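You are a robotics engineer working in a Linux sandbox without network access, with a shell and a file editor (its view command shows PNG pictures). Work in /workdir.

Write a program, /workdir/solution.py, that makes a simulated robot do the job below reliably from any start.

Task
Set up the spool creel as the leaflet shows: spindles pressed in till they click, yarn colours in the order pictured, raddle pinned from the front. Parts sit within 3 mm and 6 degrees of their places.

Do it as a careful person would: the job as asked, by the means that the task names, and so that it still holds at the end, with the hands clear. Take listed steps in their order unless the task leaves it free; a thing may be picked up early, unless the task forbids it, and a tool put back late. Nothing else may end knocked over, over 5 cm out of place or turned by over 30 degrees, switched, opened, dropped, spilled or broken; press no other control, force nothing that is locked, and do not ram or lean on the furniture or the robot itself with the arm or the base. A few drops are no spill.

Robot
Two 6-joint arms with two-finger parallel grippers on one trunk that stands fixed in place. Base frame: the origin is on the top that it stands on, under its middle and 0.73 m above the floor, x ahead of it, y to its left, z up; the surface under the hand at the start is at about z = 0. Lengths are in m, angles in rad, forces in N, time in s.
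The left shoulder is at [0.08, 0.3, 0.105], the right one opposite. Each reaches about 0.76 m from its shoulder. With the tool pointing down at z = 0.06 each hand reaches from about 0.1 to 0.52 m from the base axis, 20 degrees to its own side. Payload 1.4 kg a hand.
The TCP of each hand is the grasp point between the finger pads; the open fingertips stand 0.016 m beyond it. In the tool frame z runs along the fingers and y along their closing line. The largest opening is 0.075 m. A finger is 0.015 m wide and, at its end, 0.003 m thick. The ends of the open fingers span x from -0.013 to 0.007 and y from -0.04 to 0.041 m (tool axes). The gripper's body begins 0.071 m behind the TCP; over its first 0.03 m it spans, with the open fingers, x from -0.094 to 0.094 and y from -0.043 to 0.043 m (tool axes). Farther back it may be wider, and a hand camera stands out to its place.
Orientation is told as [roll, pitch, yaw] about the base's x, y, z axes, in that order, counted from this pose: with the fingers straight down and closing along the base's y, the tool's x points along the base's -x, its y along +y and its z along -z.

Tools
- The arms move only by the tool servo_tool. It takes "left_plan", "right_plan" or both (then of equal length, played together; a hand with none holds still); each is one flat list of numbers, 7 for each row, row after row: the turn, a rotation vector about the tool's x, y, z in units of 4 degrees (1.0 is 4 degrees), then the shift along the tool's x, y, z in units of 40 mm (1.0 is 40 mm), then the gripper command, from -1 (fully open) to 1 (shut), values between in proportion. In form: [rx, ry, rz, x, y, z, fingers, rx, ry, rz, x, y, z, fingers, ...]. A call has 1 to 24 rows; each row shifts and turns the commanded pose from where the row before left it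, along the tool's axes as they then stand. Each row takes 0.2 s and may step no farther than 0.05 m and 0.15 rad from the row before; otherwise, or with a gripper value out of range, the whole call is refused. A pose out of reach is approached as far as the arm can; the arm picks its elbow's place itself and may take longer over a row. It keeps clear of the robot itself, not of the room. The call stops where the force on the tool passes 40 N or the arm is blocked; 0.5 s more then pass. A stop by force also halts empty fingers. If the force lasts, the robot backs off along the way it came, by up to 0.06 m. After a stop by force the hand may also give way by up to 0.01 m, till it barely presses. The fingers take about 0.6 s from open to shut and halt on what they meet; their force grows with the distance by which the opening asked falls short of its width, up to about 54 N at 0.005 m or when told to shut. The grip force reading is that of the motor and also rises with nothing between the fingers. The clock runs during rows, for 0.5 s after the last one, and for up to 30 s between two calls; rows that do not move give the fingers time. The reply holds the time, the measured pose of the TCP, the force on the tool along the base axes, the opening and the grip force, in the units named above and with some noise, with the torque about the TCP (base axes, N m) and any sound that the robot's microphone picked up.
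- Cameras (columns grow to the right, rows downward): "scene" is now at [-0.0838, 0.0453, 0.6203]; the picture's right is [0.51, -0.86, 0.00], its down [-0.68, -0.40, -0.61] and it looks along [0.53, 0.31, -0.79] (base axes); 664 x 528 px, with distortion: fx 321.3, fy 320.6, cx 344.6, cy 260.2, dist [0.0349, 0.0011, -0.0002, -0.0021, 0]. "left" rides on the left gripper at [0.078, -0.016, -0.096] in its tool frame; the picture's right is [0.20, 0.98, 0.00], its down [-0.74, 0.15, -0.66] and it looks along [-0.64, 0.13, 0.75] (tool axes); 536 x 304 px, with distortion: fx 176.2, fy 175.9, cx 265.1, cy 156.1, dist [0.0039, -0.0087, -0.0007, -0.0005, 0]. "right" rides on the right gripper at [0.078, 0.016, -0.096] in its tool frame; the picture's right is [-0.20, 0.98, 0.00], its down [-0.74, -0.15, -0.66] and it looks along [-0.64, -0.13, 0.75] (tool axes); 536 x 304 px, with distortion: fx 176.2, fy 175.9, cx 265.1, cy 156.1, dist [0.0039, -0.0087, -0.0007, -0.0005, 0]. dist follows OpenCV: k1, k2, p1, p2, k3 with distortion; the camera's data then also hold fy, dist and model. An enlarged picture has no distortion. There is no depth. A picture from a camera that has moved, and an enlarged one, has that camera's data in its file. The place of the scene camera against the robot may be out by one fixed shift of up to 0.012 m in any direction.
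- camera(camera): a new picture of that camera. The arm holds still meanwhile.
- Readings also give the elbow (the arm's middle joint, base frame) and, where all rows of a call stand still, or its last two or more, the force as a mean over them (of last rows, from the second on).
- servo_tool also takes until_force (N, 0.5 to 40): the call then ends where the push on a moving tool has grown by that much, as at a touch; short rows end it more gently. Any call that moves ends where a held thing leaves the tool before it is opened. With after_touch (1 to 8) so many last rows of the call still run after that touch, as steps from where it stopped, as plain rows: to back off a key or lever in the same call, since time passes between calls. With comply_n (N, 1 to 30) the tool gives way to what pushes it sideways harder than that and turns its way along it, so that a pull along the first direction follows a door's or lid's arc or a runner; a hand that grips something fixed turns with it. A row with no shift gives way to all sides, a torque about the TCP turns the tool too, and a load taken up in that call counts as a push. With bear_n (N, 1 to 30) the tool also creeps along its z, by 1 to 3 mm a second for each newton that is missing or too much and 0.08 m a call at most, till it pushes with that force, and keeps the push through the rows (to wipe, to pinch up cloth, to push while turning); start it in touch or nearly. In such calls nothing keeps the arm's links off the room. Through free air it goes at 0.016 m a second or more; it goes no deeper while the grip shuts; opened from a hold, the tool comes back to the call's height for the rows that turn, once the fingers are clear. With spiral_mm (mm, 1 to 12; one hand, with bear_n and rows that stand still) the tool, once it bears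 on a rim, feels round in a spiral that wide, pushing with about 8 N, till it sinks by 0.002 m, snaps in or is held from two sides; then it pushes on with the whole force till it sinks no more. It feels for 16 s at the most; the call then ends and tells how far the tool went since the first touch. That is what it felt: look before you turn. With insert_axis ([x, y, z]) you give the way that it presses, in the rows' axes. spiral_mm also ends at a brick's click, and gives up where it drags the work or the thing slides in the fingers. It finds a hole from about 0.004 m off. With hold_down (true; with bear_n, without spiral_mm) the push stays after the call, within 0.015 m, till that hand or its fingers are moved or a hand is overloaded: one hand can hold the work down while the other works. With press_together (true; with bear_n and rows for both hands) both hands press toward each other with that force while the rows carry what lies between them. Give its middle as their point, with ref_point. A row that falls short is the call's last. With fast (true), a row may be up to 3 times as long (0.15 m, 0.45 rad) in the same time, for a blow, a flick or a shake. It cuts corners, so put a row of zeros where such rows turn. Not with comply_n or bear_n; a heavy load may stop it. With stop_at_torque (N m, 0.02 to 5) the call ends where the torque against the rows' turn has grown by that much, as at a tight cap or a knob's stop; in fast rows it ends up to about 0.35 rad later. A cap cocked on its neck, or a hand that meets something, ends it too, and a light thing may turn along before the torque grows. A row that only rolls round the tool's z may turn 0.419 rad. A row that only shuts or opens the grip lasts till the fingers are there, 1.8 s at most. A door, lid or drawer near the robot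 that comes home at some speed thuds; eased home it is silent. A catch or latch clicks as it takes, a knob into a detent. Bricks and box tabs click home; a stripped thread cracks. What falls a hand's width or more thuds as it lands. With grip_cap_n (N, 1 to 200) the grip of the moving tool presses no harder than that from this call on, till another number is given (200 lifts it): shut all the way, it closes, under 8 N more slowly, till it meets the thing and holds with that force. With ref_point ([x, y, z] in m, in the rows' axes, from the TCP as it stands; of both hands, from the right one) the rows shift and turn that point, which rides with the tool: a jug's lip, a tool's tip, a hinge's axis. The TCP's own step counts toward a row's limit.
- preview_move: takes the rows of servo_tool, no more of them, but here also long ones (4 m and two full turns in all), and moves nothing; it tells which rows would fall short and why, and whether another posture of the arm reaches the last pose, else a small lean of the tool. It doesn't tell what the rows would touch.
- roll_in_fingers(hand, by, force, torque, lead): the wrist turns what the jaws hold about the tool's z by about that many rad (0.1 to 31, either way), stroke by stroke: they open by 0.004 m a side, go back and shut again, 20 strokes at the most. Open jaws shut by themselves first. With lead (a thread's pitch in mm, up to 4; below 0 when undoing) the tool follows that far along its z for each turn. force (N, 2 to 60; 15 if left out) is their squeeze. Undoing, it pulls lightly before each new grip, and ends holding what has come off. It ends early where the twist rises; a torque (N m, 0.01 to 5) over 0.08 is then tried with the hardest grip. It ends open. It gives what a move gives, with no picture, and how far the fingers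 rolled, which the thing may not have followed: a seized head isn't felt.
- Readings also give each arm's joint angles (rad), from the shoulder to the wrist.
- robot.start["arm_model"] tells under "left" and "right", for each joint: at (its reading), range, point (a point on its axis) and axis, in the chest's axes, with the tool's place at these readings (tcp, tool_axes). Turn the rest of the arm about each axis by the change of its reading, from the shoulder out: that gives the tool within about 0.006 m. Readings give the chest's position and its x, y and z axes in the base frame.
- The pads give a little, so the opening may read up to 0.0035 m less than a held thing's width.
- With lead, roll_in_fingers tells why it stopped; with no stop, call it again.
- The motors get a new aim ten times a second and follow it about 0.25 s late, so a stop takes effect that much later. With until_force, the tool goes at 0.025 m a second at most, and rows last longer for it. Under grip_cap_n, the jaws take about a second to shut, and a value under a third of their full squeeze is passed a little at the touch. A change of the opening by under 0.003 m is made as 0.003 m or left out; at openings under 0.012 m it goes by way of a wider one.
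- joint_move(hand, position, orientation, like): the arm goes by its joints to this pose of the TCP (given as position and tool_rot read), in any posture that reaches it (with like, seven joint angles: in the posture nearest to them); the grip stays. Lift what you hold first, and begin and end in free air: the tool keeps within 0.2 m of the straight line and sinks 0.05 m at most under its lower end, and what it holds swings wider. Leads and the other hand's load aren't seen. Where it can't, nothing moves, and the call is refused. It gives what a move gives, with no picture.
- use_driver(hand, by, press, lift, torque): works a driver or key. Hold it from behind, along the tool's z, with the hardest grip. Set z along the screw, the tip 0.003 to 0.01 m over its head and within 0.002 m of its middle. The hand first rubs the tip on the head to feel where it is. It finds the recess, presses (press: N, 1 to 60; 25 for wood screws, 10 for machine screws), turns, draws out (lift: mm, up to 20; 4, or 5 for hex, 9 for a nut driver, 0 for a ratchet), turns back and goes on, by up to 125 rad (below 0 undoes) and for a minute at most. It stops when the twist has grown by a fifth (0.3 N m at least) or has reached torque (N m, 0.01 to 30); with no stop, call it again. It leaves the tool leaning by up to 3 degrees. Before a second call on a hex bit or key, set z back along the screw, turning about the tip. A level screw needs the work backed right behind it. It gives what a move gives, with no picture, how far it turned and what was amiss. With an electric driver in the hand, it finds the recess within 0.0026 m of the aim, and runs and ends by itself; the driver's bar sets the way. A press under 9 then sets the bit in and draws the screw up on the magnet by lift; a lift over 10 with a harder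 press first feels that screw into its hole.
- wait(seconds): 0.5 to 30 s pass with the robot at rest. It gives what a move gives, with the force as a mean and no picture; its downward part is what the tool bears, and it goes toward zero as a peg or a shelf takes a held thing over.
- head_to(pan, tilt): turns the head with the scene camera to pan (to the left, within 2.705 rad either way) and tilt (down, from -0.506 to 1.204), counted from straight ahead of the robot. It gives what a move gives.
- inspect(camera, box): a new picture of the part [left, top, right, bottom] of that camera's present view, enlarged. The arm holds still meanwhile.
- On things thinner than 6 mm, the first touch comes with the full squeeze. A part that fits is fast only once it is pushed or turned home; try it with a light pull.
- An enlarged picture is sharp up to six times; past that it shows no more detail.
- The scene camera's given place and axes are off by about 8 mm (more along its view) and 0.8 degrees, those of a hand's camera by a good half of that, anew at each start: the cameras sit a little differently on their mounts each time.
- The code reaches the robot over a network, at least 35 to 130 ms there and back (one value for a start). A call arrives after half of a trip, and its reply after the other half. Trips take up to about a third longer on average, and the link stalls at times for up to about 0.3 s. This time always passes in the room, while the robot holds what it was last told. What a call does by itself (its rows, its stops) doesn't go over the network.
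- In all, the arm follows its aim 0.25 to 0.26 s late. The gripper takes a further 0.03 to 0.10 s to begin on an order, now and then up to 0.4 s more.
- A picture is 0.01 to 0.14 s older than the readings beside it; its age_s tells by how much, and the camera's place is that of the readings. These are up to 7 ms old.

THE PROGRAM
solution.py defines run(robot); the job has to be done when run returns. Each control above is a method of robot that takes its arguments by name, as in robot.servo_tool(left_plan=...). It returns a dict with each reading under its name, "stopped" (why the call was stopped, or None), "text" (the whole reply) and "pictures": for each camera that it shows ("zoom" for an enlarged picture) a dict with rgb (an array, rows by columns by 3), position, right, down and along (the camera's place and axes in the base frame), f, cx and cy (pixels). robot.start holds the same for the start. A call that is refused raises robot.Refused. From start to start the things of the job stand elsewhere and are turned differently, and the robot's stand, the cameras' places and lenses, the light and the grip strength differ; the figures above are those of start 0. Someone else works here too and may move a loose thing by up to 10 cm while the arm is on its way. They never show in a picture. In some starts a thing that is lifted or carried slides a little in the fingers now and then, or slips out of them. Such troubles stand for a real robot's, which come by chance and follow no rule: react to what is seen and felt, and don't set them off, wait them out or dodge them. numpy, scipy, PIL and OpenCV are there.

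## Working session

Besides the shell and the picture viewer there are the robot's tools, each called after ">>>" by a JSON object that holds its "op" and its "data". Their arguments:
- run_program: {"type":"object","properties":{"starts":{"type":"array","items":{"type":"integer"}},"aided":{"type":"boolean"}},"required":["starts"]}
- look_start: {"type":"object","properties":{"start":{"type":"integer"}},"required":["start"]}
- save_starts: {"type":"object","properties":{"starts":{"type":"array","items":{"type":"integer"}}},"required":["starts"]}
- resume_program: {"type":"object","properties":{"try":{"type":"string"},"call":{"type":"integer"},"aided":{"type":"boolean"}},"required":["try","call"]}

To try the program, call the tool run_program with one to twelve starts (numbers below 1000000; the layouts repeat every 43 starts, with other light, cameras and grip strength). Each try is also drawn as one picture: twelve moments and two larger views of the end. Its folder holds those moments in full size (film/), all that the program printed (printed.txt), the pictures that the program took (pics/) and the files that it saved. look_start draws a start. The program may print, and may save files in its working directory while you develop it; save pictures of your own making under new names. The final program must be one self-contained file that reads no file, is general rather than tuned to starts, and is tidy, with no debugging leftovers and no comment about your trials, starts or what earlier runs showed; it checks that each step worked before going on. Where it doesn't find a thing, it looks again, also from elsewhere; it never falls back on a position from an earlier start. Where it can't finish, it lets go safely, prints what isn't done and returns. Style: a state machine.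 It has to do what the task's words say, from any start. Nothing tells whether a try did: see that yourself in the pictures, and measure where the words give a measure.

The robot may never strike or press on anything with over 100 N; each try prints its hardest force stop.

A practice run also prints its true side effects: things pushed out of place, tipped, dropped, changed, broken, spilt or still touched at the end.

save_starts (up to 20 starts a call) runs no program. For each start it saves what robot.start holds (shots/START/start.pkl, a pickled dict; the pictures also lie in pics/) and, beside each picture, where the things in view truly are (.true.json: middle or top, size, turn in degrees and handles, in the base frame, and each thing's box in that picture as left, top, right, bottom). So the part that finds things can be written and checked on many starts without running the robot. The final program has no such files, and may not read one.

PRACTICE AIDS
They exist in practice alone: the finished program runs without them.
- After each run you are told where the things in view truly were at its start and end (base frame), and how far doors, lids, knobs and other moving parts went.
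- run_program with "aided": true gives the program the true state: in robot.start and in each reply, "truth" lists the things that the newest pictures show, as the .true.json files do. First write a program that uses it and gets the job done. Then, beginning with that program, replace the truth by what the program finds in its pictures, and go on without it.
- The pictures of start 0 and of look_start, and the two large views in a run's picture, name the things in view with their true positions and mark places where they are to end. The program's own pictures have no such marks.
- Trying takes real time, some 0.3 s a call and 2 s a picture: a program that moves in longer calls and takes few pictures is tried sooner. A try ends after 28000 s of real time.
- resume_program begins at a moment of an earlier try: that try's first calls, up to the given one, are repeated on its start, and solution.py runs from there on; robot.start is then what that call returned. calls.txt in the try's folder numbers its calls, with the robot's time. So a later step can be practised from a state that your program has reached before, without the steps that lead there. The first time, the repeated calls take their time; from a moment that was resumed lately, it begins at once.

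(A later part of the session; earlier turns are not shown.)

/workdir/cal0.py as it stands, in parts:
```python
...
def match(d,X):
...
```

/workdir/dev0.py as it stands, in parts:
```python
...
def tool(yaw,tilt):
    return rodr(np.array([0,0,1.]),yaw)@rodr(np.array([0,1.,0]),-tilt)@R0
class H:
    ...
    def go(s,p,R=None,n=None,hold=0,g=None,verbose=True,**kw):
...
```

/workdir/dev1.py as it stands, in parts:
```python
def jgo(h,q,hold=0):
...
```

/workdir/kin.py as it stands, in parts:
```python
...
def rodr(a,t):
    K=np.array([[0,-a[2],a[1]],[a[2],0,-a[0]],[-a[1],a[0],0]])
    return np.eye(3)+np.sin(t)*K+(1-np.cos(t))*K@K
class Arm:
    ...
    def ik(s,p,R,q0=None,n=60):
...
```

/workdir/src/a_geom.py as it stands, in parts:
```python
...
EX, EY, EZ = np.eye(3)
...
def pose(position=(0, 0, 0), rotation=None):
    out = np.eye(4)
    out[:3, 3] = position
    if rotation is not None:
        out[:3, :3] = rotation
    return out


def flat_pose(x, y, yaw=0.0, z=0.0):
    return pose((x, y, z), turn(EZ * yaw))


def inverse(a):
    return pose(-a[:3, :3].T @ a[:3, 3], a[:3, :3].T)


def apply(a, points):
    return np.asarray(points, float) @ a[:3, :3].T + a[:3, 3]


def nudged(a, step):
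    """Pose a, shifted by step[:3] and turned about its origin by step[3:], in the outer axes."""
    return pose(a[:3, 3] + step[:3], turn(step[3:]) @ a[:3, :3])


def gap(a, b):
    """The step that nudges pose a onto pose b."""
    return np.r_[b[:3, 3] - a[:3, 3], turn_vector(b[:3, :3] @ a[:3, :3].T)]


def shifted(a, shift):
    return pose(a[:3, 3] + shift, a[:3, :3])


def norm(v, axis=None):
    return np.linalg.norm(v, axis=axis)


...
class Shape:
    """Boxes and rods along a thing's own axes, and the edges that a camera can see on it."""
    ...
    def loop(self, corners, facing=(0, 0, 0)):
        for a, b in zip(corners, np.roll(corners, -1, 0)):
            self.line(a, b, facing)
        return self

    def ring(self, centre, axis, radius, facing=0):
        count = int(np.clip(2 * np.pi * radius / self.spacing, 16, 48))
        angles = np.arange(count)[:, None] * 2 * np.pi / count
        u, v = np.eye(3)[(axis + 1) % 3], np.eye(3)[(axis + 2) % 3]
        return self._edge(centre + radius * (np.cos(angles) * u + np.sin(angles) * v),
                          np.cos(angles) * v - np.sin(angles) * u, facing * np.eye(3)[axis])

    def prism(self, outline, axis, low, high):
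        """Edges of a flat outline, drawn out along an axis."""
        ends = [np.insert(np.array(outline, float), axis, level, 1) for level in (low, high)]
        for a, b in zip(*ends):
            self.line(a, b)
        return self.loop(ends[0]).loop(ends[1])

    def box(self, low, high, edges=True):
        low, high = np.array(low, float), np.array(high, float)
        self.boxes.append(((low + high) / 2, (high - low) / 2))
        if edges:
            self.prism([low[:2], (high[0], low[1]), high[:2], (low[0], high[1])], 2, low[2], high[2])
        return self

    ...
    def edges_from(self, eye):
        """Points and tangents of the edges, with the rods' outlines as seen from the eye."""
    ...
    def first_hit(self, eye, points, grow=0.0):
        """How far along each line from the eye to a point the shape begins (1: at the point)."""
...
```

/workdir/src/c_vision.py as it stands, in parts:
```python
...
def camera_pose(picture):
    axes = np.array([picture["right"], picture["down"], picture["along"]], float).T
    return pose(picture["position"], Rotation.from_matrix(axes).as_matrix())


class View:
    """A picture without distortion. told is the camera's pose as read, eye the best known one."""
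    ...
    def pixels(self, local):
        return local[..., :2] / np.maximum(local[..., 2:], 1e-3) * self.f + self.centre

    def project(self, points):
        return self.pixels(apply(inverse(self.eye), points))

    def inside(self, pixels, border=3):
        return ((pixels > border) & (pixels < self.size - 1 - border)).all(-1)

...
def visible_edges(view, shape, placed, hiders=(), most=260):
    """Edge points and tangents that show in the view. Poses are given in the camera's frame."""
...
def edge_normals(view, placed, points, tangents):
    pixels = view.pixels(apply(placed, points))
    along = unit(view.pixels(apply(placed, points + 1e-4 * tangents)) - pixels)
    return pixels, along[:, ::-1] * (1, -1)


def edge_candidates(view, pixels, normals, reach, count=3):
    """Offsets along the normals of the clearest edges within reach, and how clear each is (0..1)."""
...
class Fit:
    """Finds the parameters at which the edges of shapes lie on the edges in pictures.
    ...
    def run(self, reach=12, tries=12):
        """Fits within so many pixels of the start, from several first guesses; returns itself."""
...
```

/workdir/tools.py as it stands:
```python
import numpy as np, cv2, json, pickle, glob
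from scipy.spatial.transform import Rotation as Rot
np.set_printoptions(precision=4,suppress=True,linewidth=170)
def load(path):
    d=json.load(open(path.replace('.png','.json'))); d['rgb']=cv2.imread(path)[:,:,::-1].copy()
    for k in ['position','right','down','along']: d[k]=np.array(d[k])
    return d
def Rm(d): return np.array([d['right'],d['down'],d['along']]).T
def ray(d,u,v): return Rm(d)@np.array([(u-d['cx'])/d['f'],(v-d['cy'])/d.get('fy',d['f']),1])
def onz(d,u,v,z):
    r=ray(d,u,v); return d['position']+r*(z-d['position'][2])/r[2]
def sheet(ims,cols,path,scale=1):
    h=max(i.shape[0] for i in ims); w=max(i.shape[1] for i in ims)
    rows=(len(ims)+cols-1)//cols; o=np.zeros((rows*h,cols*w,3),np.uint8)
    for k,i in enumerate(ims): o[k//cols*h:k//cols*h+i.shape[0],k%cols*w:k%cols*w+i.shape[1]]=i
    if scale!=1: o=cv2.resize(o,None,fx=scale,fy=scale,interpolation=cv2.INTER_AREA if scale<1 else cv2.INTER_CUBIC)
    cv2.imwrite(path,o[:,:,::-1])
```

View /workdir/view/a.png

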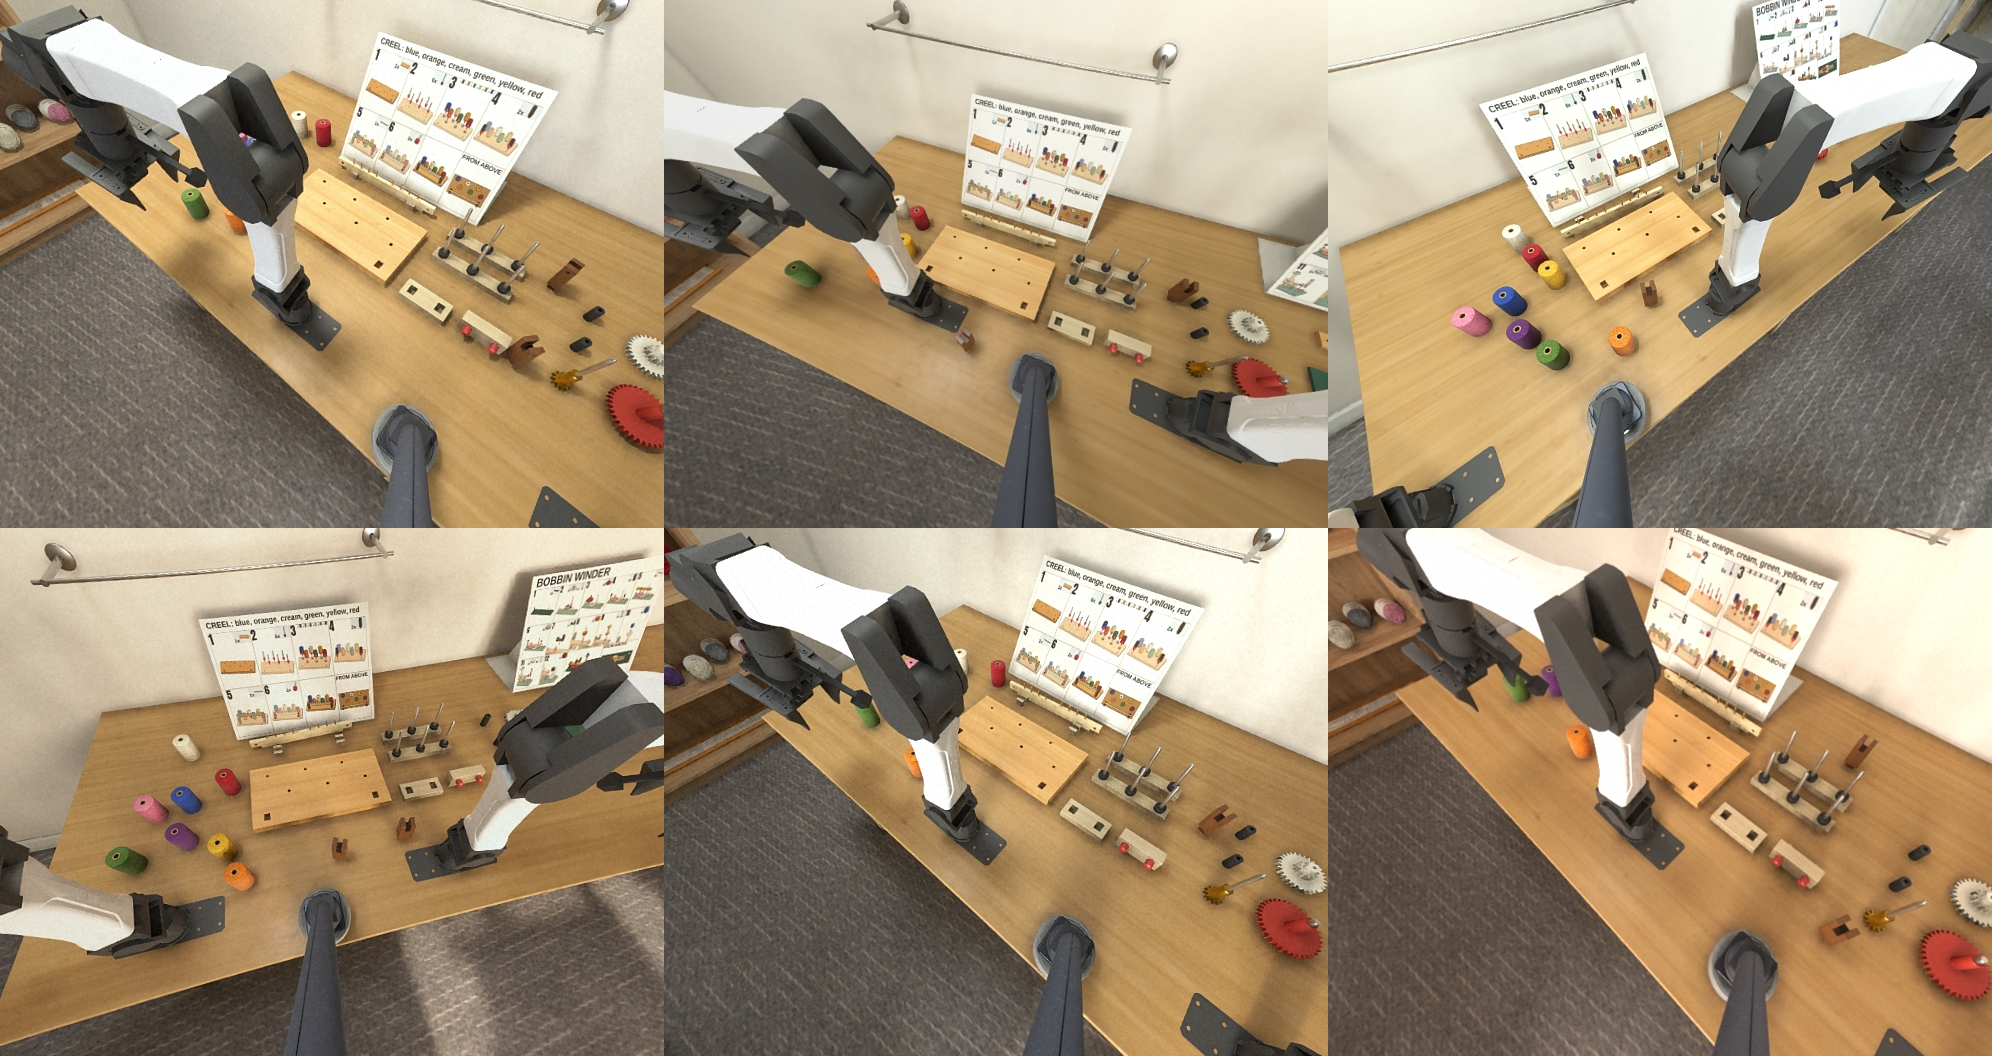

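```bash
cd /workdir; cat > geo0.py <<'EOF'
exec(open('/workdir/src/a_geom.py').read()); exec(open('/workdir/src/c_vision.py').read())
from tools import sheet, load
import pickle, cal0, json
from scipy.optimize import least_squares
HOLES=cal0.B+[0.003,0]
def pnp_views(path,sides=('scene','left','right')):
    st,bx,by,log=pickle.load(open(path,'rb'))
    X=np.c_[HOLES,np.full(6,0.024)]; off=np.array([bx+0.003,by,0]); out=[]; eye=None
    for side,r,d in log:
        if side not in sides or 'dist' in d: continue
        v=View(d); v.side=side; v.r=r; v.off=off
        if side=='scene' and eye is not None: v.eye=eye; out.append(v); continue
        I,uv=cal0.match(d,X+off)
        if len(I)<5: continue
        e0=shifted(v.told,-off)
        o=least_squares(lambda x:(v.pixels(apply(inverse(nudged(e0,x)),X[I]))-uv).ravel(),np.zeros(6))
        if np.abs(o.fun).max()>0.5: continue
        v.eye=nudged(e0,o.x); out.append(v)
        if side=='scene': eye=v.eye
    return out
def draw(view,items,scale=1):
    im=cv2.resize(view.rgb,None,fx=scale,fy=scale,interpolation=cv2.INTER_CUBIC) if scale!=1 else view.rgb.copy()
    for k,(shape,T) in enumerate(items):
        P=inverse(view.eye)@T
        pts,_=visible_edges(view,shape,P,[(s,inverse(view.eye)@t,-0.0005) for j,(s,t) in enumerate(items) if j!=k],2000)
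        for u in view.pixels(apply(P,pts)): cv2.circle(im,tuple((((u+.5)*scale-.5)*16).astype(int).tolist()),9,(0,255,255),-1,cv2.LINE_AA,4)
    return im
def score(views,items,w=1.0):
    tot=0
    for v in views:
        for shape,T in (items(v) if callable(items) else items):
            P=inverse(v.eye)@T
            pts,tg=visible_edges(v,shape,P,(),3000)
            if not len(pts): continue
            px,n=edge_normals(v,P,pts,tg)
            o,c=edge_candidates(v,px,n,int(2*w+2))
            tot+=((c*np.exp(-0.5*(o/w)**2)).max(1)-0.25).sum()
    return tot
def tune(views,make,d,keys=None,stages=((1.0,3,2.0),(0.5,2,1.0),(0.25,2,0.7))):
    for step,n,w in stages:
        for k in keys or d:
            c=[d[k]+step*i for i in range(-n,n+1)]
            sc=[score(views,make({**d,k:x}),w) for x in c]
            d[k]=c[int(np.argmax(sc))]
    print(d); return d
def truth(s):
    T={}
    for c in ['scene','left','right']:
        for t in json.load(open(f'/workdir/shots/{s%43}/pics/000_{c}.true.json'))['things']: T[(t['name'],tuple(t['centre']))]=t
    return list(T.values())
EOF
cat > geo1.py <<'EOF'
exec(open('/workdir/geo0.py').read())
VS={s:pnp_views(f'/workdir/runs/010_start{s}/log.pkl') for s in [0,2,5,9,13,36,39,40]}
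VS.update({s:pnp_views(f'/workdir/runs/009_start{s}/log.pkl') for s in [15,25,35]})
print({s:len(v) for s,v in VS.items()})
m=1e-3
def board(d):
    S=Shape(0.004).box([-d['hx']*m,-d['hy']*m,0],[d['hx2']*m,d['hy']*m,0.024]); S.spacing=0.002
    for h in HOLES: S.ring(np.r_[h,0.024],2,d['r']*m,1)
    for y in (1,-1): S.loop(np.array([[d['sx']+a*d['sa'],y*d['sy']+b*d['sb'],24] for a,b in [(1,1),(1,-1),(-1,-1),(-1,1)]])*m,EZ)
    return [(S,np.eye(4))]
H=[v for s in (15,25) for v in VS[s] if v.side!='scene'][::3]
d=tune(H,board,dict(hx=86,hx2=86,hy=170,r=4,sx=-62,sy=135,sa=9,sb=7.5))
B=board(d)[0][0]
# refine the scene cameras on board edges
for s,V in VS.items():
    S=[v for v in V if v.side=='scene']
    if not S: continue
    e=S[0].eye
    f=Fit(lambda x:[(v,B,inverse(nudged(e,x)),()) for v in S[:7]],np.diag([.003**2]*3+[.005**2]*3)).run(4,0)
    for v in S: v.eye=nudged(e,f.x)
    print(s,(gap(shifted(S[0].told,-S[0].off),S[0].eye)*1000).round(1))
pickle.dump({s:[{k:x for k,x in v.__dict__.items() if k!='smooth'} for v in V] for s,V in VS.items()},open('views.pkl','wb'))
EOF
cat >> geo0.py <<'EOF'
def load_views():
    out={}
    for s,V in pickle.load(open('/workdir/views.pkl','rb')).items():
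        out[s]=[]
        for d in V:
            v=View.__new__(View); v.__dict__=d; v.s=s; out[s].append(v)
    View.smooth=property(lambda v: v.__dict__.get('_s') if '_s' in v.__dict__ else v.__dict__.setdefault('_s',cv2.GaussianBlur(v.rgb.astype(np.float32),(0,0),0.7)))
    return out
def seeing(VS,point,fmin=1500,border=60):
    return [v for V in VS.values() for v in V if v.side=='scene' and v.f>fmin and v.inside(v.project(np.array(point)),border)]
m=1e-3
EOF
time python3 geo1.py
```

```text
{0: 17, 2: 17, 5: 17, 9: 20, 13: 20, 36: 17, 39: 17, 40: 0, 15: 37, 25: 27, 35: 31}
{'hx': 86.75, 'hx2': 87.25, 'hy': 170.25, 'r': 3.75, 'sx': -61.75, 'sy': 135.0, 'sa': 9.0, 'sb': 7.0}
0 [ 2.9 -3.4  5.  -0.3 -7.3 -5.1]
2 [  1.9  -5.7  11.3 -10.7   5.    1.2]
5 [  7.4  -5.3 -15.6 -11.3   9.3  -3. ]
9 [-5.9 -3.4 -0.8  9.4 -2.1 16.9]
13 [-3.2 -6.6 11.7 11.8  9.4  6.9]
36 [  8.2   4.1  -6.2  -7.5  12.5 -12.4]
39 [  3.2 -10.9  -3.2  -0.7   7.9   8.4]
15 [ 2.9 10.7 -8.7 -1.5 12.7 -6. ]
25 [-1.6 -0.3  6.5 -8.6  9.4  5.8]
35 [-8.9  5.7  0.5  5.6  1.7  6.4]
real	0m11.093s
user	0m9.865s
sys	0m1.424s
```

```bash
cd /workdir; cat > geo2.py <<'EOF'
exec(open('/workdir/geo0.py').read())
VS=load_views(); I=np.eye(4)
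def rack(d):
    out=[]
    S=Shape(0.003)
    for x in (55,125):
        S.box(np.array([x+d['dx']-d['hx'],-300+d['dy']-d['hy'],0])*m,np.array([x+d['dx']+d['hx'],-300+d['dy']+d['hy'],d['h']])*m)
        for y in (-230,-300,-370):
            at=np.array([x+d['sx'],y+d['sy']])*m
            S.rod(at,2,d['c0']*m,d['c1']*m,d['cr']*m).rod(at,2,d['c1']*m,d['top']*m,d['r']*m,(False,False))
    return [(S,I)]
V=seeing(VS,[.09,-.3,.03],border=200); print(len(V))
d1=tune(V,rack,dict(sx=0,sy=0,dx=0,dy=0,hx=14,hy=90,h=22,c0=22,c1=32,cr=12,r=4,top=106),stages=((1,4,2.),(1,3,1.5),(.5,2,1),(.25,2,.7)))
def holder(d):
    S=Shape(0.002).box(np.array([d['x']-d['hx'],d['y']-d['hy'],0])*m,np.array([d['x']+d['hx'],d['y']+d['hy'],d['h']])*m)
    for y in (1,-1): S.loop(np.array([[d['x']+a*d['sa'],d['y']+y*d['sy']+b*d['sb'],d['h']] for a,b in [(1,1),(1,-1),(-1,-1),(-1,1)]])*m,EZ)
    return [(S,I)]
V2=seeing(VS,[-.062,-.255,.02],border=150); print(len(V2))
d2=tune(V2,holder,dict(x=-62,y=-253,hx=21,hy=52,h=19,sy=32,sa=10,sb=8),stages=((1,4,2.),(1,3,1.5),(.5,2,1),(.25,2,.7)))
def block(d):
    S=Shape(0.002).box(np.array([d['x0'],d['y']-d['hy'],0])*m,np.array([d['x1'],d['y']+d['hy'],d['h']])*m)
    for y in (-353,-407):
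        at=np.array([y,d['z']])*m
        S.rod(at,0,d['k0']*m,d['k1']*m,d['kr']*m).rod(at,0,d['k1']*m,d['tip']*m,d['r']*m,(False,False))
    return [(S,I)]
V3=seeing(VS,[-.062,-.38,.02],border=150); print(len(V3))
d3=tune(V3,block,dict(x0=-70,x1=-46,y=-380,hy=48,h=40,z=28,k0=-85,k1=-72,kr=8,tip=-39,r=3),stages=((1,4,2.),(1,3,1.5),(.5,2,1),(.25,2,.7)))
def crop(v,items,pt,w=165,h=130):
    im=draw(v,items,2); u=(v.project(np.array(pt))*2).astype(int); u=np.clip(u,[2*w,2*h],[im.shape[1]-2*w,im.shape[0]-2*h]); return im[u[1]-2*h:u[1]+2*h,u[0]-2*w:u[0]+2*w]
sheet([draw(V[1],rack(d1)),crop(V2[1],holder(d2),[-.062,-.255,.02]),crop(V3[1],block(d3),[-.062,-.38,.02]),crop(V3[-1],block(d3),[-.062,-.38,.02])],2,'view/a.png')
EOF
time python3 geo2.py
```

```text
8
{'sx': -0.75, 'sy': 0.0, 'dx': -3.25, 'dy': -1.25, 'hx': 15.0, 'hy': 89.75, 'h': 22.0, 'c0': 21.0, 'c1': 29.75, 'cr': 11.75, 'r': 2.75, 'top': 111.5}
8
{'x': -66.0, 'y': -258.0, 'hx': 22.0, 'hy': 53.0, 'h': 19.0, 'sy': 33.0, 'sa': 10.0, 'sb': 8.0}
6
{'x0': -69.75, 'x1': -44.75, 'y': -384.25, 'hy': 48.0, 'h': 39.0, 'z': 27.25, 'k0': -86.0, 'k1': -71.5, 'kr': 9.0, 'tip': -35.5, 'r': 0.0}
real	0m16.862s
user	0m16.867s
sys	0m0.155s
```

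View /workdir/view/a.png

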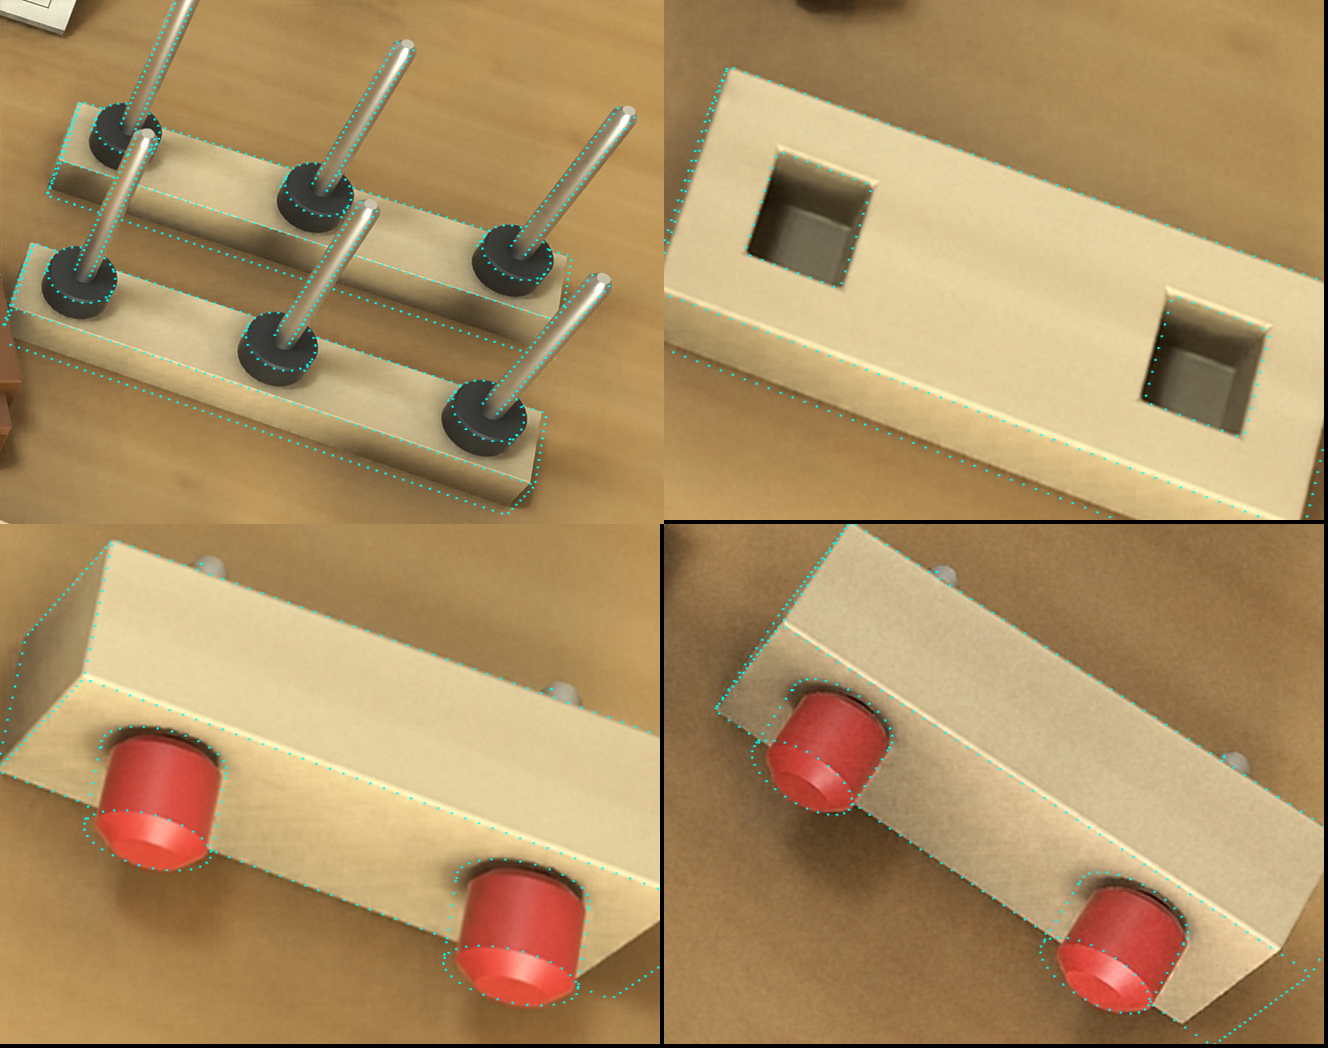

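```bash
cd /workdir; cat >> geo0.py <<'EOF'
def gn(views,make,d,keys=None,widths=(6,4,3,2,1.5,1,1,0.8),quiet=False):
    keys=keys or list(d); d={k:float(x) for k,x in d.items()}
    def geom(dd,v):
        it=make(dd); it=it(v) if callable(it) else it
        return [(S,inverse(v.eye)@T) for S,T in it]
    for w in widths:
        A=np.eye(len(keys))*0.5; b=np.zeros(len(keys)); hit=[]
        d={k:x+1.37e-4*(i+1) for i,(k,x) in enumerate(d.items())}
        for v in views:
            G=geom(d,v); Gs=[geom({**d,k:d[k]+1e-6},v) for k in keys]
            for j,(S,P) in enumerate(G):
                eye=inverse(P)[:3,3]; pts,tg=S.edges_from(eye); loc=apply(P,pts)
                keep=v.inside(v.pixels(loc))&(loc[:,2]>0.02)&(S.first_hit(eye,pts,-0.0002)>1-0.0008/norm(loc,1))
                for jj,(S2,P2) in enumerate(G):
                    if jj!=j: keep&=S2.first_hit(inverse(P2)[:3,3],apply(inverse(P2),loc),-0.0003)>1-0.0008/norm(loc,1)
                if not keep.any(): continue
                px,n=edge_normals(v,P,pts[keep],tg[keep]); J=[]
                for g in Gs:
                    p2=g[j][0].edges_from(inverse(g[j][1])[:3,3])[0]
                    J.append(((v.pixels(apply(g[j][1],p2[keep]))-px)*n).sum(1)/1e-6 if len(p2)==len(pts) else np.zeros(keep.sum()))
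                J=np.array(J).T; o,c=edge_candidates(v,px,n,int(2.5*w+2))
                W=c*np.exp(-0.5*(o/w)**2); hit+=list(W.max(1)); W/=W.sum(1,keepdims=True)+0.3
                A+=J.T@(W.sum(1)[:,None]*J); b+=J.T@(W*o).sum(1)
        st=np.linalg.solve(A,b)*1.3
        for k,x in zip(keys,st): d[k]+=x
    if not quiet: print({k:round(float(x),2) for k,x in d.items()},'support %.2f'%np.mean(hit))
    return d
def crop(v,items,pt,w=165,h=130):
    im=draw(v,items,2); u=(v.project(np.array(pt))*2).astype(int); u=np.clip(u,[2*w,2*h],[im.shape[1]-2*w,im.shape[0]-2*h]); return im[u[1]-2*h:u[1]+2*h,u[0]-2*w:u[0]+2*w]
EOF
cat > geo2.py <<'EOF'
exec(open('/workdir/geo0.py').read())
VS=load_views(); I=np.eye(4)
def rack(d):
    S=Shape(0.003)
    for x in (55,125):
        S.box(np.array([x+d['sx']-d['hx'],-300+d['sy']-d['hy'],d['z']])*m,np.array([x+d['sx']+d['hx'],-300+d['sy']+d['hy'],d['h']])*m)
        for y in (-230,-300,-370):
            at=np.array([x+d['sx'],y+d['sy']])*m
            S.rod(at,2,d['c0']*m,d['c1']*m,d['cr']*m).rod(at,2,d['c1']*m,.104,d['r']*m,(False,False))
    return [(S,I)]
V=seeing(VS,[.09,-.3,.03],border=200)
d1=gn(V,rack,dict(sx=0,sy=0,z=0,hx=15,hy=90,h=18,c0=19,c1=29,cr=12,r=4))
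def holder(d):
    S=Shape(0.002).box(np.array([d['x']-d['hx'],d['y']-d['hy'],0])*m,np.array([d['x']+d['hx'],d['y']+d['hy'],d['h']])*m)
    for y in (1,-1): S.loop(np.array([[d['x']+a*d['sa'],d['y']+y*d['sy']+b*d['sb'],d['h']] for a,b in [(1,1),(1,-1),(-1,-1),(-1,1)]])*m,EZ)
    return [(S,I)]
V2=seeing(VS,[-.062,-.255,.02],border=150)
d2=gn(V2,holder,dict(x=-64,y=-256,hx=22,hy=53,h=18,sy=33,sa=10,sb=8))
def block(d):
    S=Shape(0.002).box(np.array([d['x0'],d['y']-d['hy'],0])*m,np.array([d['x1'],d['y']+d['hy'],d['h']])*m)
    for y in (27,-27):
        at=np.array([d['y']+y,d['z']])*m
        S.rod(at,0,d['k0']*m,d['k1']*m,d['kr']*m).rod(at,0,(d['k0']-d['ch'])*m,d['k0']*m,d['kr2']*m,(True,False))
        S.barrels.pop()
    return [(S,I)]
V3=seeing(VS,[-.062,-.38,.02],border=150)
d3=gn(V3,block,dict(x0=-70,x1=-45,y=-380,hy=44,h=39,z=27,k0=-84,k1=-72,kr=8,ch=3,kr2=5))
def raddle(d):
    S=Shape(0.003); x=d['x']; t=d['t']
    S.prism(np.array([(-150,d['z1']),(150,d['z1']),(150,d['z0']),(d['k'],d['z0']),(d['k'],d['zb']),(-d['k'],d['zb']),(-d['k'],d['z0']),(-150,d['z0'])])*m,0,(x-t)*m,(x+t)*m)
    S.box(np.array([x-t,-150,d['z0']])*m,np.array([x+t,150,d['z1']])*m,False).box(np.array([x-t,-d['k'],d['zb']])*m,np.array([x+t,d['k'],d['z0']])*m,False)
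    for s in (1,-1):
        S.ring(np.array([x-t,s*d['hy'],d['hz']])*m,0,d['hr']*m)
        for i in range(4): S.rod(np.array([x,s*(d['p0']+i*d['dp'])])*m,2,d['z1']*m,.05,d['pr']*m,(False,False))
        S.box(np.array([x-d['r1'],s*d['ry']-d['rh'],0])*m,np.array([x-d['r0'],s*d['ry']+d['rh'],d['rz']])*m)
    return [(S,I)]
V4=[v for v in seeing(VS,[.15,.09,.02],border=150)+seeing(VS,[.15,-.09,.02],border=150) if v.s in (0,2,5,36,15,35)]
d4=gn(V4,raddle,dict(x=150,t=5,z1=34,z0=14,zb=2,k=122,hy=135,hz=24,hr=3.5,p0=25,dp=24,pr=2,r1=13,r0=6,ry=90,rh=12,rz=16))
sheet([draw(V[1],rack(d1)),draw(V4[0],raddle(d4)),crop(V3[1],block(d3),[-.062,-.38,.02]),draw(V4[-3],raddle(d4))],2,'view/a.png')
EOF
time python3 geo2.py
```

```text
{'sx': 1.12, 'sy': -0.9, 'z': -1.08, 'hx': 15.04, 'hy': 90.32, 'h': 16.49, 'c0': 17.47, 'c1': 27.84, 'cr': 11.9, 'r': 3.96} support 0.59
{'x': -64.64, 'y': -258.16, 'hx': 21.96, 'hy': 52.61, 'h': 16.76, 'sy': 32.63, 'sa': 10.08, 'sb': 8.11} support 0.70
{'x0': -69.56, 'x1': -44.63, 'y': -381.3, 'hy': 45.08, 'h': 38.78, 'z': 25.66, 'k0': -84.53, 'k1': -71.78, 'kr': 7.93, 'ch': 2.92, 'kr2': 4.78} support 0.55
{'x': 151.37, 't': 5.15, 'z1': 32.45, 'z0': 12.11, 'zb': 4.19, 'k': 122.75, 'hy': 135.28, 'hz': 22.31, 'hr': 3.65, 'p0': 25.33, 'dp': 24.52, 'pr': 0.92, 'r1': 15.67, 'r0': 6.6, 'ry': 90.2, 'rh': 11.88, 'rz': 16.61} support 0.72
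real	0m6.972s
user	0m6.995s
sys	0m0.180s
```

View /workdir/view/a.png

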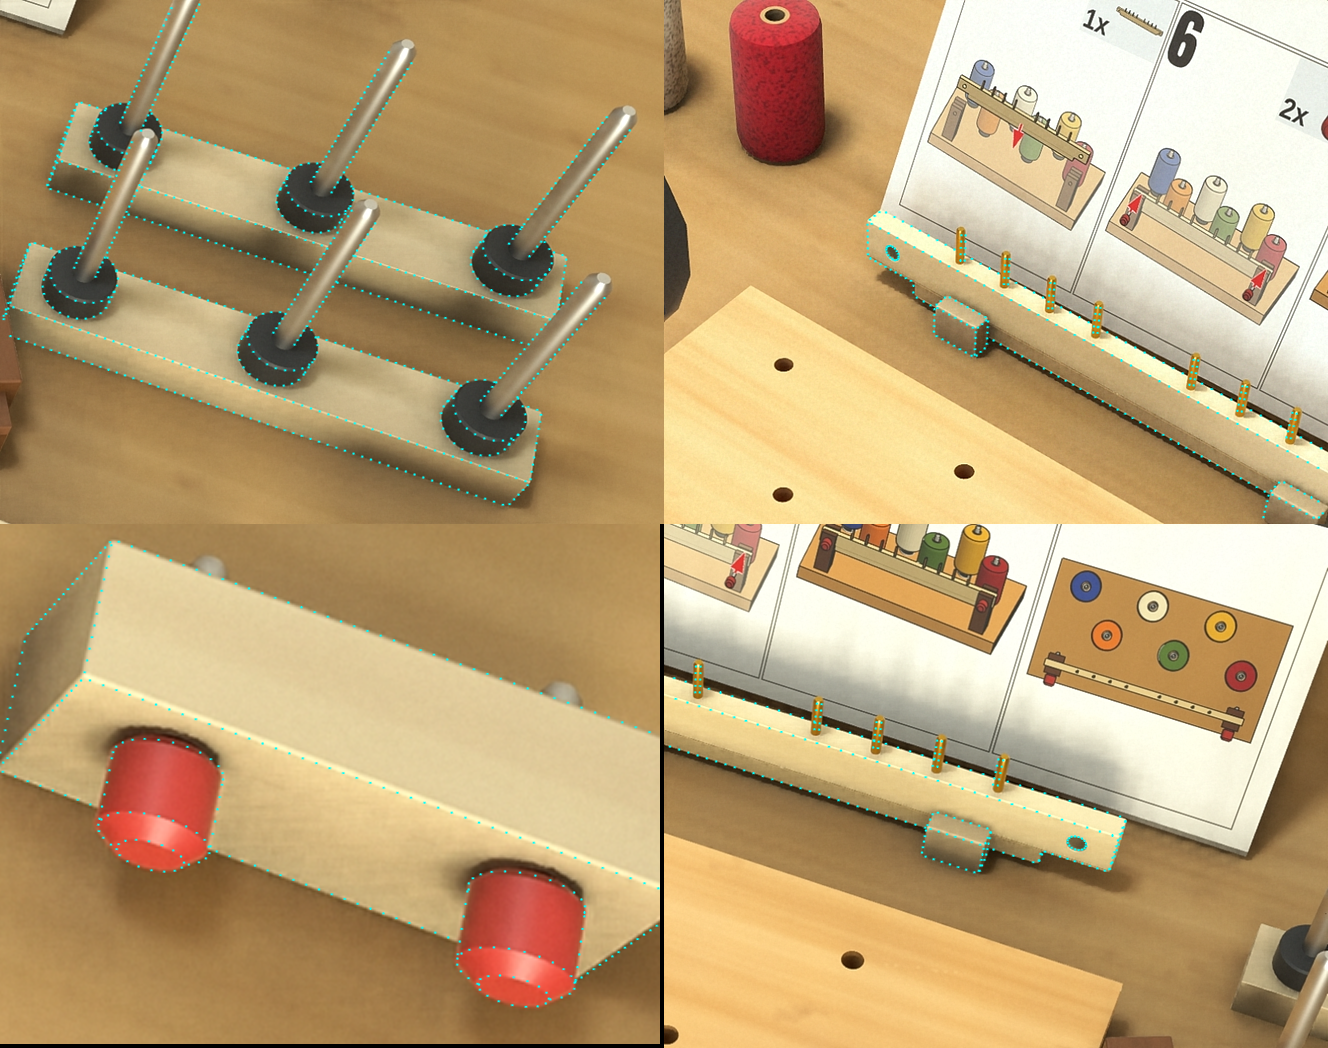

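```bash
cd /workdir; cat > geo3.py <<'EOF'
exec(open('/workdir/geo0.py').read())
VS=load_views(); I=np.eye(4)
def post(d):
    S=Shape(0.002); a=d['a']; b=d['b']; H=d['H']
    S.prism(np.array([(-a,d['t']),(a,d['t']),(a,H),(d['s'],H),(d['s'],d['f']),(-d['s'],d['f']),(-d['s'],H),(-a,H)])*m,1,-b*m,b*m)
    S.box(np.array([-a,-b,d['t']])*m,np.array([a,b,d['f']])*m,False)
    S.box(np.array([-a,-b,d['t']])*m,np.array([-d['s'],b,H])*m,False).box(np.array([d['s'],-b,d['t']])*m,np.array([a,b,H])*m,False)
    S.box(np.array([-d['ta'],-d['tb'],d['t0']])*m,np.array([d['ta'],d['tb'],d['t']])*m)
    for s in (1,-1): S.ring(np.array([s*a,0,d['hz']])*m,0,d['hr']*m)
    return S
d=dict(a=15,b=12,H=86,t=16,s=5.7,f=65,ta=8.5,tb=6.5,t0=2,hz=75,hr=3.7)
V=[]; ims=[]
for s in VS:
    for t in truth(s):
        if t['name']!='forked post': continue
        c=np.array(t['centre'])-VS[s][0].off if VS[s] else None
        if c is None: continue
        vs=[v for v in VS[s] if v.side=='scene' and v.f>1500 and v.inside(v.project(c),150)]
        if not vs: continue
        v=vs[-1]; u=v.project(c).astype(int)
        raw=cv2.resize(v.rgb[u[1]-130:u[1]+130,u[0]-110:u[0]+110],None,fx=1.5,fy=1.5,interpolation=cv2.INTER_CUBIC)
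        ims.append(np.clip(255*(raw/255.)**0.7,0,255).astype(np.uint8))
        if t['tilt']==0:
            T0=flat_pose(c[0],c[1],np.radians(t['yaw']+90)); S=post(d)
            f=Fit(lambda x:[(v,S,inverse(v.eye)@nudged(T0,np.r_[x[:3],0,0,x[3]]),())],np.diag([.002**2]*2+[.001**2,.02**2])).run(8)
            v.T=nudged(T0,np.r_[f.x[:3],0,0,f.x[3]]); V.append(v); print(s,(f.x*1000).round(1),np.round(f.support,2),end='; ')
for it in range(2):
    d=gn(V,lambda d:(lambda v,S=post(d):[(S,v.T)]),d,widths=(4,3,2,1.5,1,1) if it==0 else (1.5,1,1))
    S=post(d)
    for v in V:
        T0=v.T; f=Fit(lambda x:[(v,S,inverse(v.eye)@nudged(T0,np.r_[x[:3],0,0,x[3]]),())],np.diag([.002**2]*2+[.001**2,.02**2])).run(5)
        v.T=nudged(T0,np.r_[f.x[:3],0,0,f.x[3]])
sheet(ims[:10],5,'view/a.png')
EOF
time python3 geo3.py
```

```text
0 [ 0.6 -1.2 -0.7 -2.4] [0.77]; 0 [ 0.7 -1.6 -0.8 14.2] [0.68]; 2 [ 0.2 -0.7 -0.7  5.3] [0.79]; 9 [  0.3  -0.9  -0.6 -12.7] [0.79]; 9 [-1.3  0.2 -0.2 -7.3] [0.13]; 13 [-0.5 -0.4 -0.9 -9.9] [0.76]; 13 [-0.2 -0.1 -0.8  3.9] [0.78]; 36 [ 1.5 -1.5 -1.  -4.5] [0.68]; 39 [ 0.4 -2.  -0.1 -4.1] [0.72]; 39 [-0.   0.  -0.  -0.1] [0.]; {'a': 14.89, 'b': 11.8, 'H': 85.99, 't': 16.22, 's': 5.56, 'f': 61.88, 'ta': 9.2, 'tb': 6.89, 't0': 2.06, 'hz': 73.64, 'hr': 3.57} support 0.65
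{'a': 14.88, 'b': 11.8, 'H': 86.02, 't': 16.27, 's': 5.55, 'f': 61.88, 'ta': 9.21, 'tb': 6.92, 't0': 2.06, 'hz': 73.63, 'hr': 3.56} support 0.65
real	0m2.422s
user	0m2.456s
sys	0m0.167s
```

View /workdir/view/a.png

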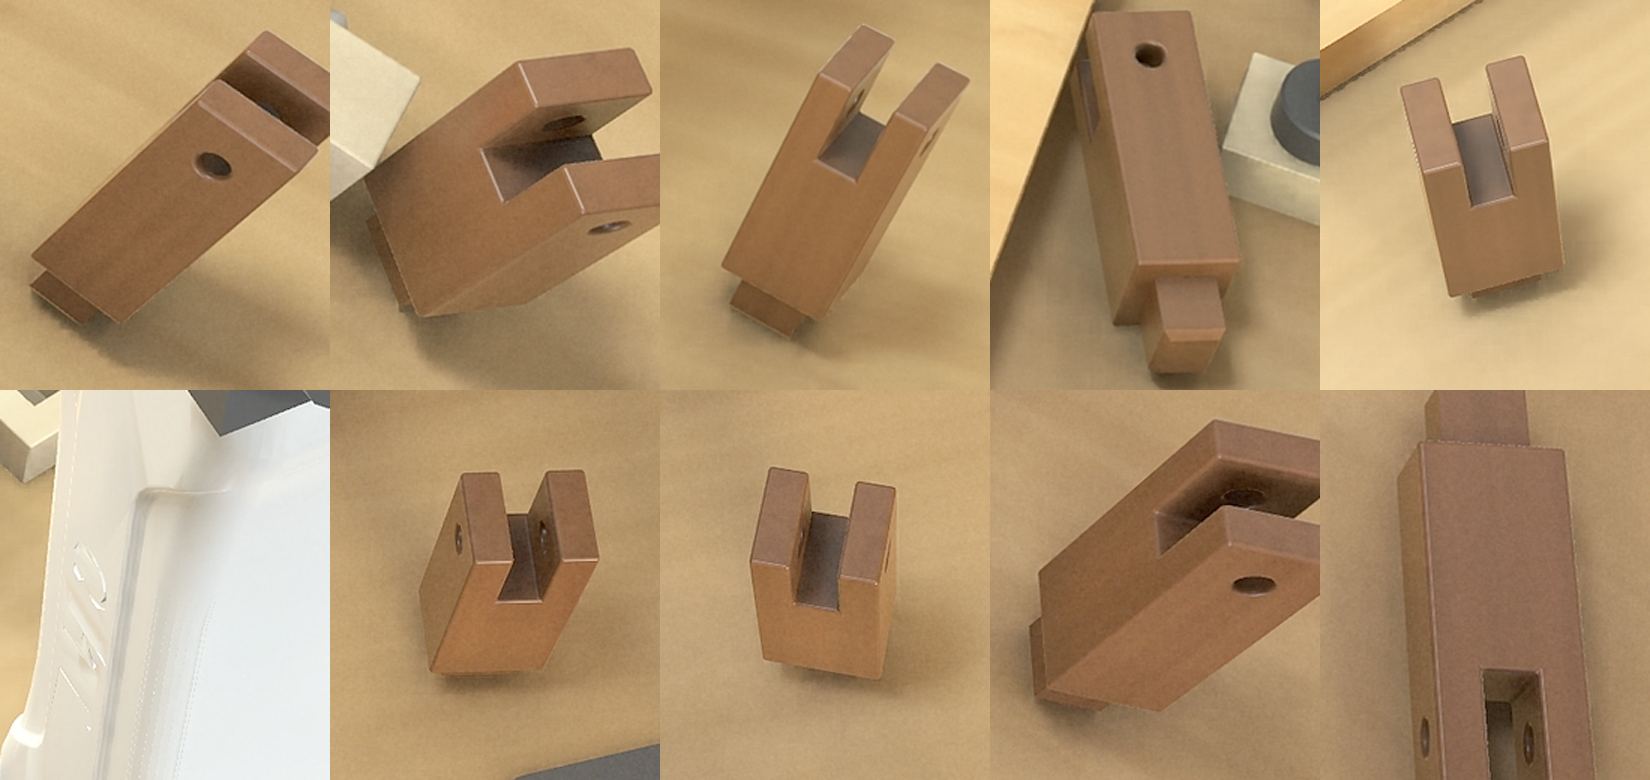

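```bash
cd /workdir; cat kin.py dev0.py dev1.py > solution.py; cat >> solution.py <<'EOF'
def run(robot):
    import sys
    bx,by=0.305,0.06
    A={'left':H(robot,'left'),'right':H(robot,'right')}; log=[]; sys.stdout=open('out.txt','w')
    def zoom(sc,pts,w,r=None):
        Rc=np.array([sc['right'],sc['down'],sc['along']]).T
        X=(np.array(pts)-sc['position'])@Rc; u=X[0]/X[2]*sc['f']+sc['cx']; v=X[1]/X[2]*sc['f']+sc['cy']
        u=np.clip(u,w,664-w); v=np.clip(v,.8*w,528-.8*w)
        log.append(('scene',r,robot.inspect(camera='scene',box=[int(u-w),int(v-w*.8),int(u+w),int(v+w*.8)])['pictures']['zoom']))
    for s,h in A.items():
        jgo(h,np.array([0,-0.1,1.6,1.2,1.57,0])); jgo(h,np.array([-1.2,-0.1,1.6,1.2,1.57,0]))
    r=robot.head_to(pan=0.15,tilt=0.9)
    sc=robot.camera(camera='scene')['pictures']['scene']; zoom(sc,[bx,by,0],110)
    holes=[[bx+x,by+y,0.02] for x in(-0.08,0.08) for y in (-0.16,0.16)]
    for s,h in A.items():
        sg=1 if s=='left' else -1
        jgo(h,np.array([0,-0.1,1.6,1.2,1.57,0]))
        if s=='left':
          for k,sign in [(0,-1),(1,1),(1,-1)]:
            p=np.array([0.33,-0.08,0.25]); d=p-sc['position']; d/=np.linalg.norm(d); best=None
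            for a in np.arange(0,6.28,0.2):
                u=np.cross(d,[0,0,1.]); u/=np.linalg.norm(u); z=rodr(d,a)@u
                R=np.c_[sign*d,np.cross(z,sign*d),z] if k==0 else np.c_[np.cross(sign*d,z),sign*d,z]
                q,e=h.arm.ik(p,R); mg=np.min(np.minimum(q-h.arm.rng[:,0],h.arm.rng[:,1]-q))
                if e<1e-3 and z[2]<0.1 and (best is None or mg>best[0]): best=(mg,q)
            if best is None: continue
            jgo(h,best[1])
            for g in (-1,0.7):
                h.g=g; h.go(h.cp,hold=6); zoom(sc,h.p-0.09*h.R[:,2],130,h.r)
        h.g=-1
        q,e=h.arm.ik(np.array([0.27,by+sg*0.06,0.10]),tool(np.arctan2(by-0.3*sg,0.24),0.0)); jgo(h,np.r_[q[0],-0.1,1.6,1.2,1.57,0]); jgo(h,q)
        for g in (-1,-0.5,0,0.5,1,-1):
            h.g=g; h.go(h.cp,hold=6); print(g,h.r[s+'_opening'])
            log.append((s,h.r,robot.inspect(camera=s,box=[130,90,400,243])['pictures']['zoom']))
        log.append((s,h.r,robot.inspect(camera=s,box=[0,0,536,304])['pictures']['zoom']))
        jgo(h,np.r_[q[0],-0.1,1.6,1.2,1.57,0]); jgo(h,np.array([-1.2,-0.1,1.6,1.2,1.57,0]))
    pickle.dump((robot.start,bx,by,log),open('log.pkl','wb'))
EOF
python3 - <<'EOF'
exec(open('/workdir/geo0.py').read())
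st,bx,by,log=pickle.load(open('/workdir/runs/009_start15/log.pkl','rb'))
G=[]
for side,r,d in log:
    if side=='left':
        T=pose(r['left_position'],Rotation.from_euler('xyz',r['left_tool_rot']).as_matrix()@np.diag([-1.,1,-1]))
        M=inverse(T)@camera_pose(d); G.append(M)
print(np.std([gap(G[0],g) for g in G],0)*1000)
EOF
```

```text
[0.3125 0.3206 0.1459 0.6346 0.7399 0.5041]
```

>>> {"op": "run_program", "data": {"starts": [35,78]}}

```text
start 35: the program ran to its end; ended at 85 s after 53 calls; force stops 0; side effects: none; picture: runs/011_start35/film.png
truly, at the start (base frame, m): blue warp spool middle [0.324, 0.394, 0.034], turned -89.0 degrees; orange warp spool middle [0.155, 0.217, 0.034], turned -112.0 degrees; cream warp spool middle [0.424, 0.405, 0.034], turned -79.0 degrees; green warp spool middle [0.143, 0.427, 0.034], turned -80.0 degrees; yellow warp spool middle [0.271, 0.299, 0.034], turned 144.0 degrees; red warp spool middle [0.447, 0.295, 0.034], turned -70.0 degrees; forked post middle [0.535, -0.214, 0.043], turned 70.0 degrees; forked post middle [0.184, -0.201, 0.043], turned 30.0 degrees; raddle middle [0.458, 0.06, 0.027], turned -90.0 degrees; locking pin middle [0.246, -0.293, 0.028], turned -90.0 degrees; locking pin middle [0.246, -0.347, 0.028], turned -90.0 degrees; spool spindle middle [0.363, -0.17, 0.057], turned -90.0 degrees; spool spindle middle [0.363, -0.24, 0.057], turned -90.0 degrees; spool spindle middle [0.363, -0.31, 0.057], turned -90.0 degrees; spool spindle middle [0.433, -0.17, 0.057], turned -90.0 degrees; spool spindle middle [0.433, -0.24, 0.057], turned -90.0 degrees
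truly, at the end (base frame, m): blue warp spool middle [0.324, 0.394, 0.034], turned -89.0 degrees; orange warp spool middle [0.155, 0.217, 0.034], turned -112.0 degrees; cream warp spool middle [0.424, 0.405, 0.034], turned -79.0 degrees; green warp spool middle [0.143, 0.427, 0.034], turned -80.0 degrees; yellow warp spool middle [0.271, 0.299, 0.034], turned 144.0 degrees; red warp spool middle [0.447, 0.295, 0.034], turned -70.0 degrees; forked post middle [0.535, -0.214, 0.043], turned 70.0 degrees; forked post middle [0.184, -0.201, 0.043], turned 30.0 degrees; raddle middle [0.458, 0.06, 0.027], turned -90.0 degrees; locking pin middle [0.246, -0.293, 0.028], turned -90.0 degrees; locking pin middle [0.246, -0.347, 0.028], turned -90.0 degrees; spool spindle middle [0.363, -0.17, 0.057], turned -90.0 degrees; spool spindle middle [0.363, -0.24, 0.057], turned -90.0 degrees; spool spindle middle [0.363, -0.31, 0.057], turned -90.0 degrees; spool spindle middle [0.433, -0.17, 0.057], turned -90.0 degrees; spool spindle middle [0.433, -0.24, 0.057], turned -90.0 degrees

start 78: the program ran to its end; ended at 80 s after 53 calls; force stops 0; side effects: none; picture: runs/011_start78/film.png
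truly, at the start (base frame, m): blue warp spool middle [0.324, 0.394, 0.034], turned -89.0 degrees; orange warp spool middle [0.155, 0.217, 0.034], turned -112.0 degrees; cream warp spool middle [0.424, 0.405, 0.034], turned -79.0 degrees; green warp spool middle [0.143, 0.427, 0.034], turned -80.0 degrees; yellow warp spool middle [0.271, 0.299, 0.034], turned 144.0 degrees; red warp spool middle [0.447, 0.295, 0.034], turned -70.0 degrees; forked post middle [0.535, -0.214, 0.043], turned 70.0 degrees; forked post middle [0.184, -0.201, 0.043], turned 30.0 degrees; raddle middle [0.458, 0.06, 0.027], turned -90.0 degrees; locking pin middle [0.246, -0.293, 0.028], turned -90.0 degrees; locking pin middle [0.246, -0.347, 0.028], turned -90.0 degrees; spool spindle middle [0.363, -0.17, 0.057], turned -90.0 degrees; spool spindle middle [0.363, -0.24, 0.057], turned -90.0 degrees; spool spindle middle [0.363, -0.31, 0.057], turned -90.0 degrees; spool spindle middle [0.433, -0.17, 0.057], turned -90.0 degrees; spool spindle middle [0.433, -0.24, 0.057], turned -90.0 degrees
truly, at the end (base frame, m): blue warp spool middle [0.324, 0.394, 0.034], turned -89.0 degrees; orange warp spool middle [0.155, 0.217, 0.034], turned -112.0 degrees; cream warp spool middle [0.424, 0.405, 0.034], turned -79.0 degrees; green warp spool middle [0.143, 0.427, 0.034], turned -80.0 degrees; yellow warp spool middle [0.271, 0.299, 0.034], turned 144.0 degrees; red warp spool middle [0.447, 0.295, 0.034], turned -70.0 degrees; forked post middle [0.535, -0.214, 0.043], turned 70.0 degrees; forked post middle [0.184, -0.201, 0.043], turned 30.0 degrees; raddle middle [0.458, 0.06, 0.027], turned -90.0 degrees; locking pin middle [0.246, -0.293, 0.028], turned -90.0 degrees; locking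 pin middle [0.246, -0.347, 0.028], turned -90.0 degrees; spool spindle middle [0.363, -0.17, 0.057], turned -90.0 degrees; spool spindle middle [0.363, -0.24, 0.057], turned -90.0 degrees; spool spindle middle [0.363, -0.31, 0.057], turned -90.0 degrees; spool spindle middle [0.433, -0.17, 0.057], turned -90.0 degrees; spool spindle middle [0.433, -0.24, 0.057], turned -90.0 degrees
```

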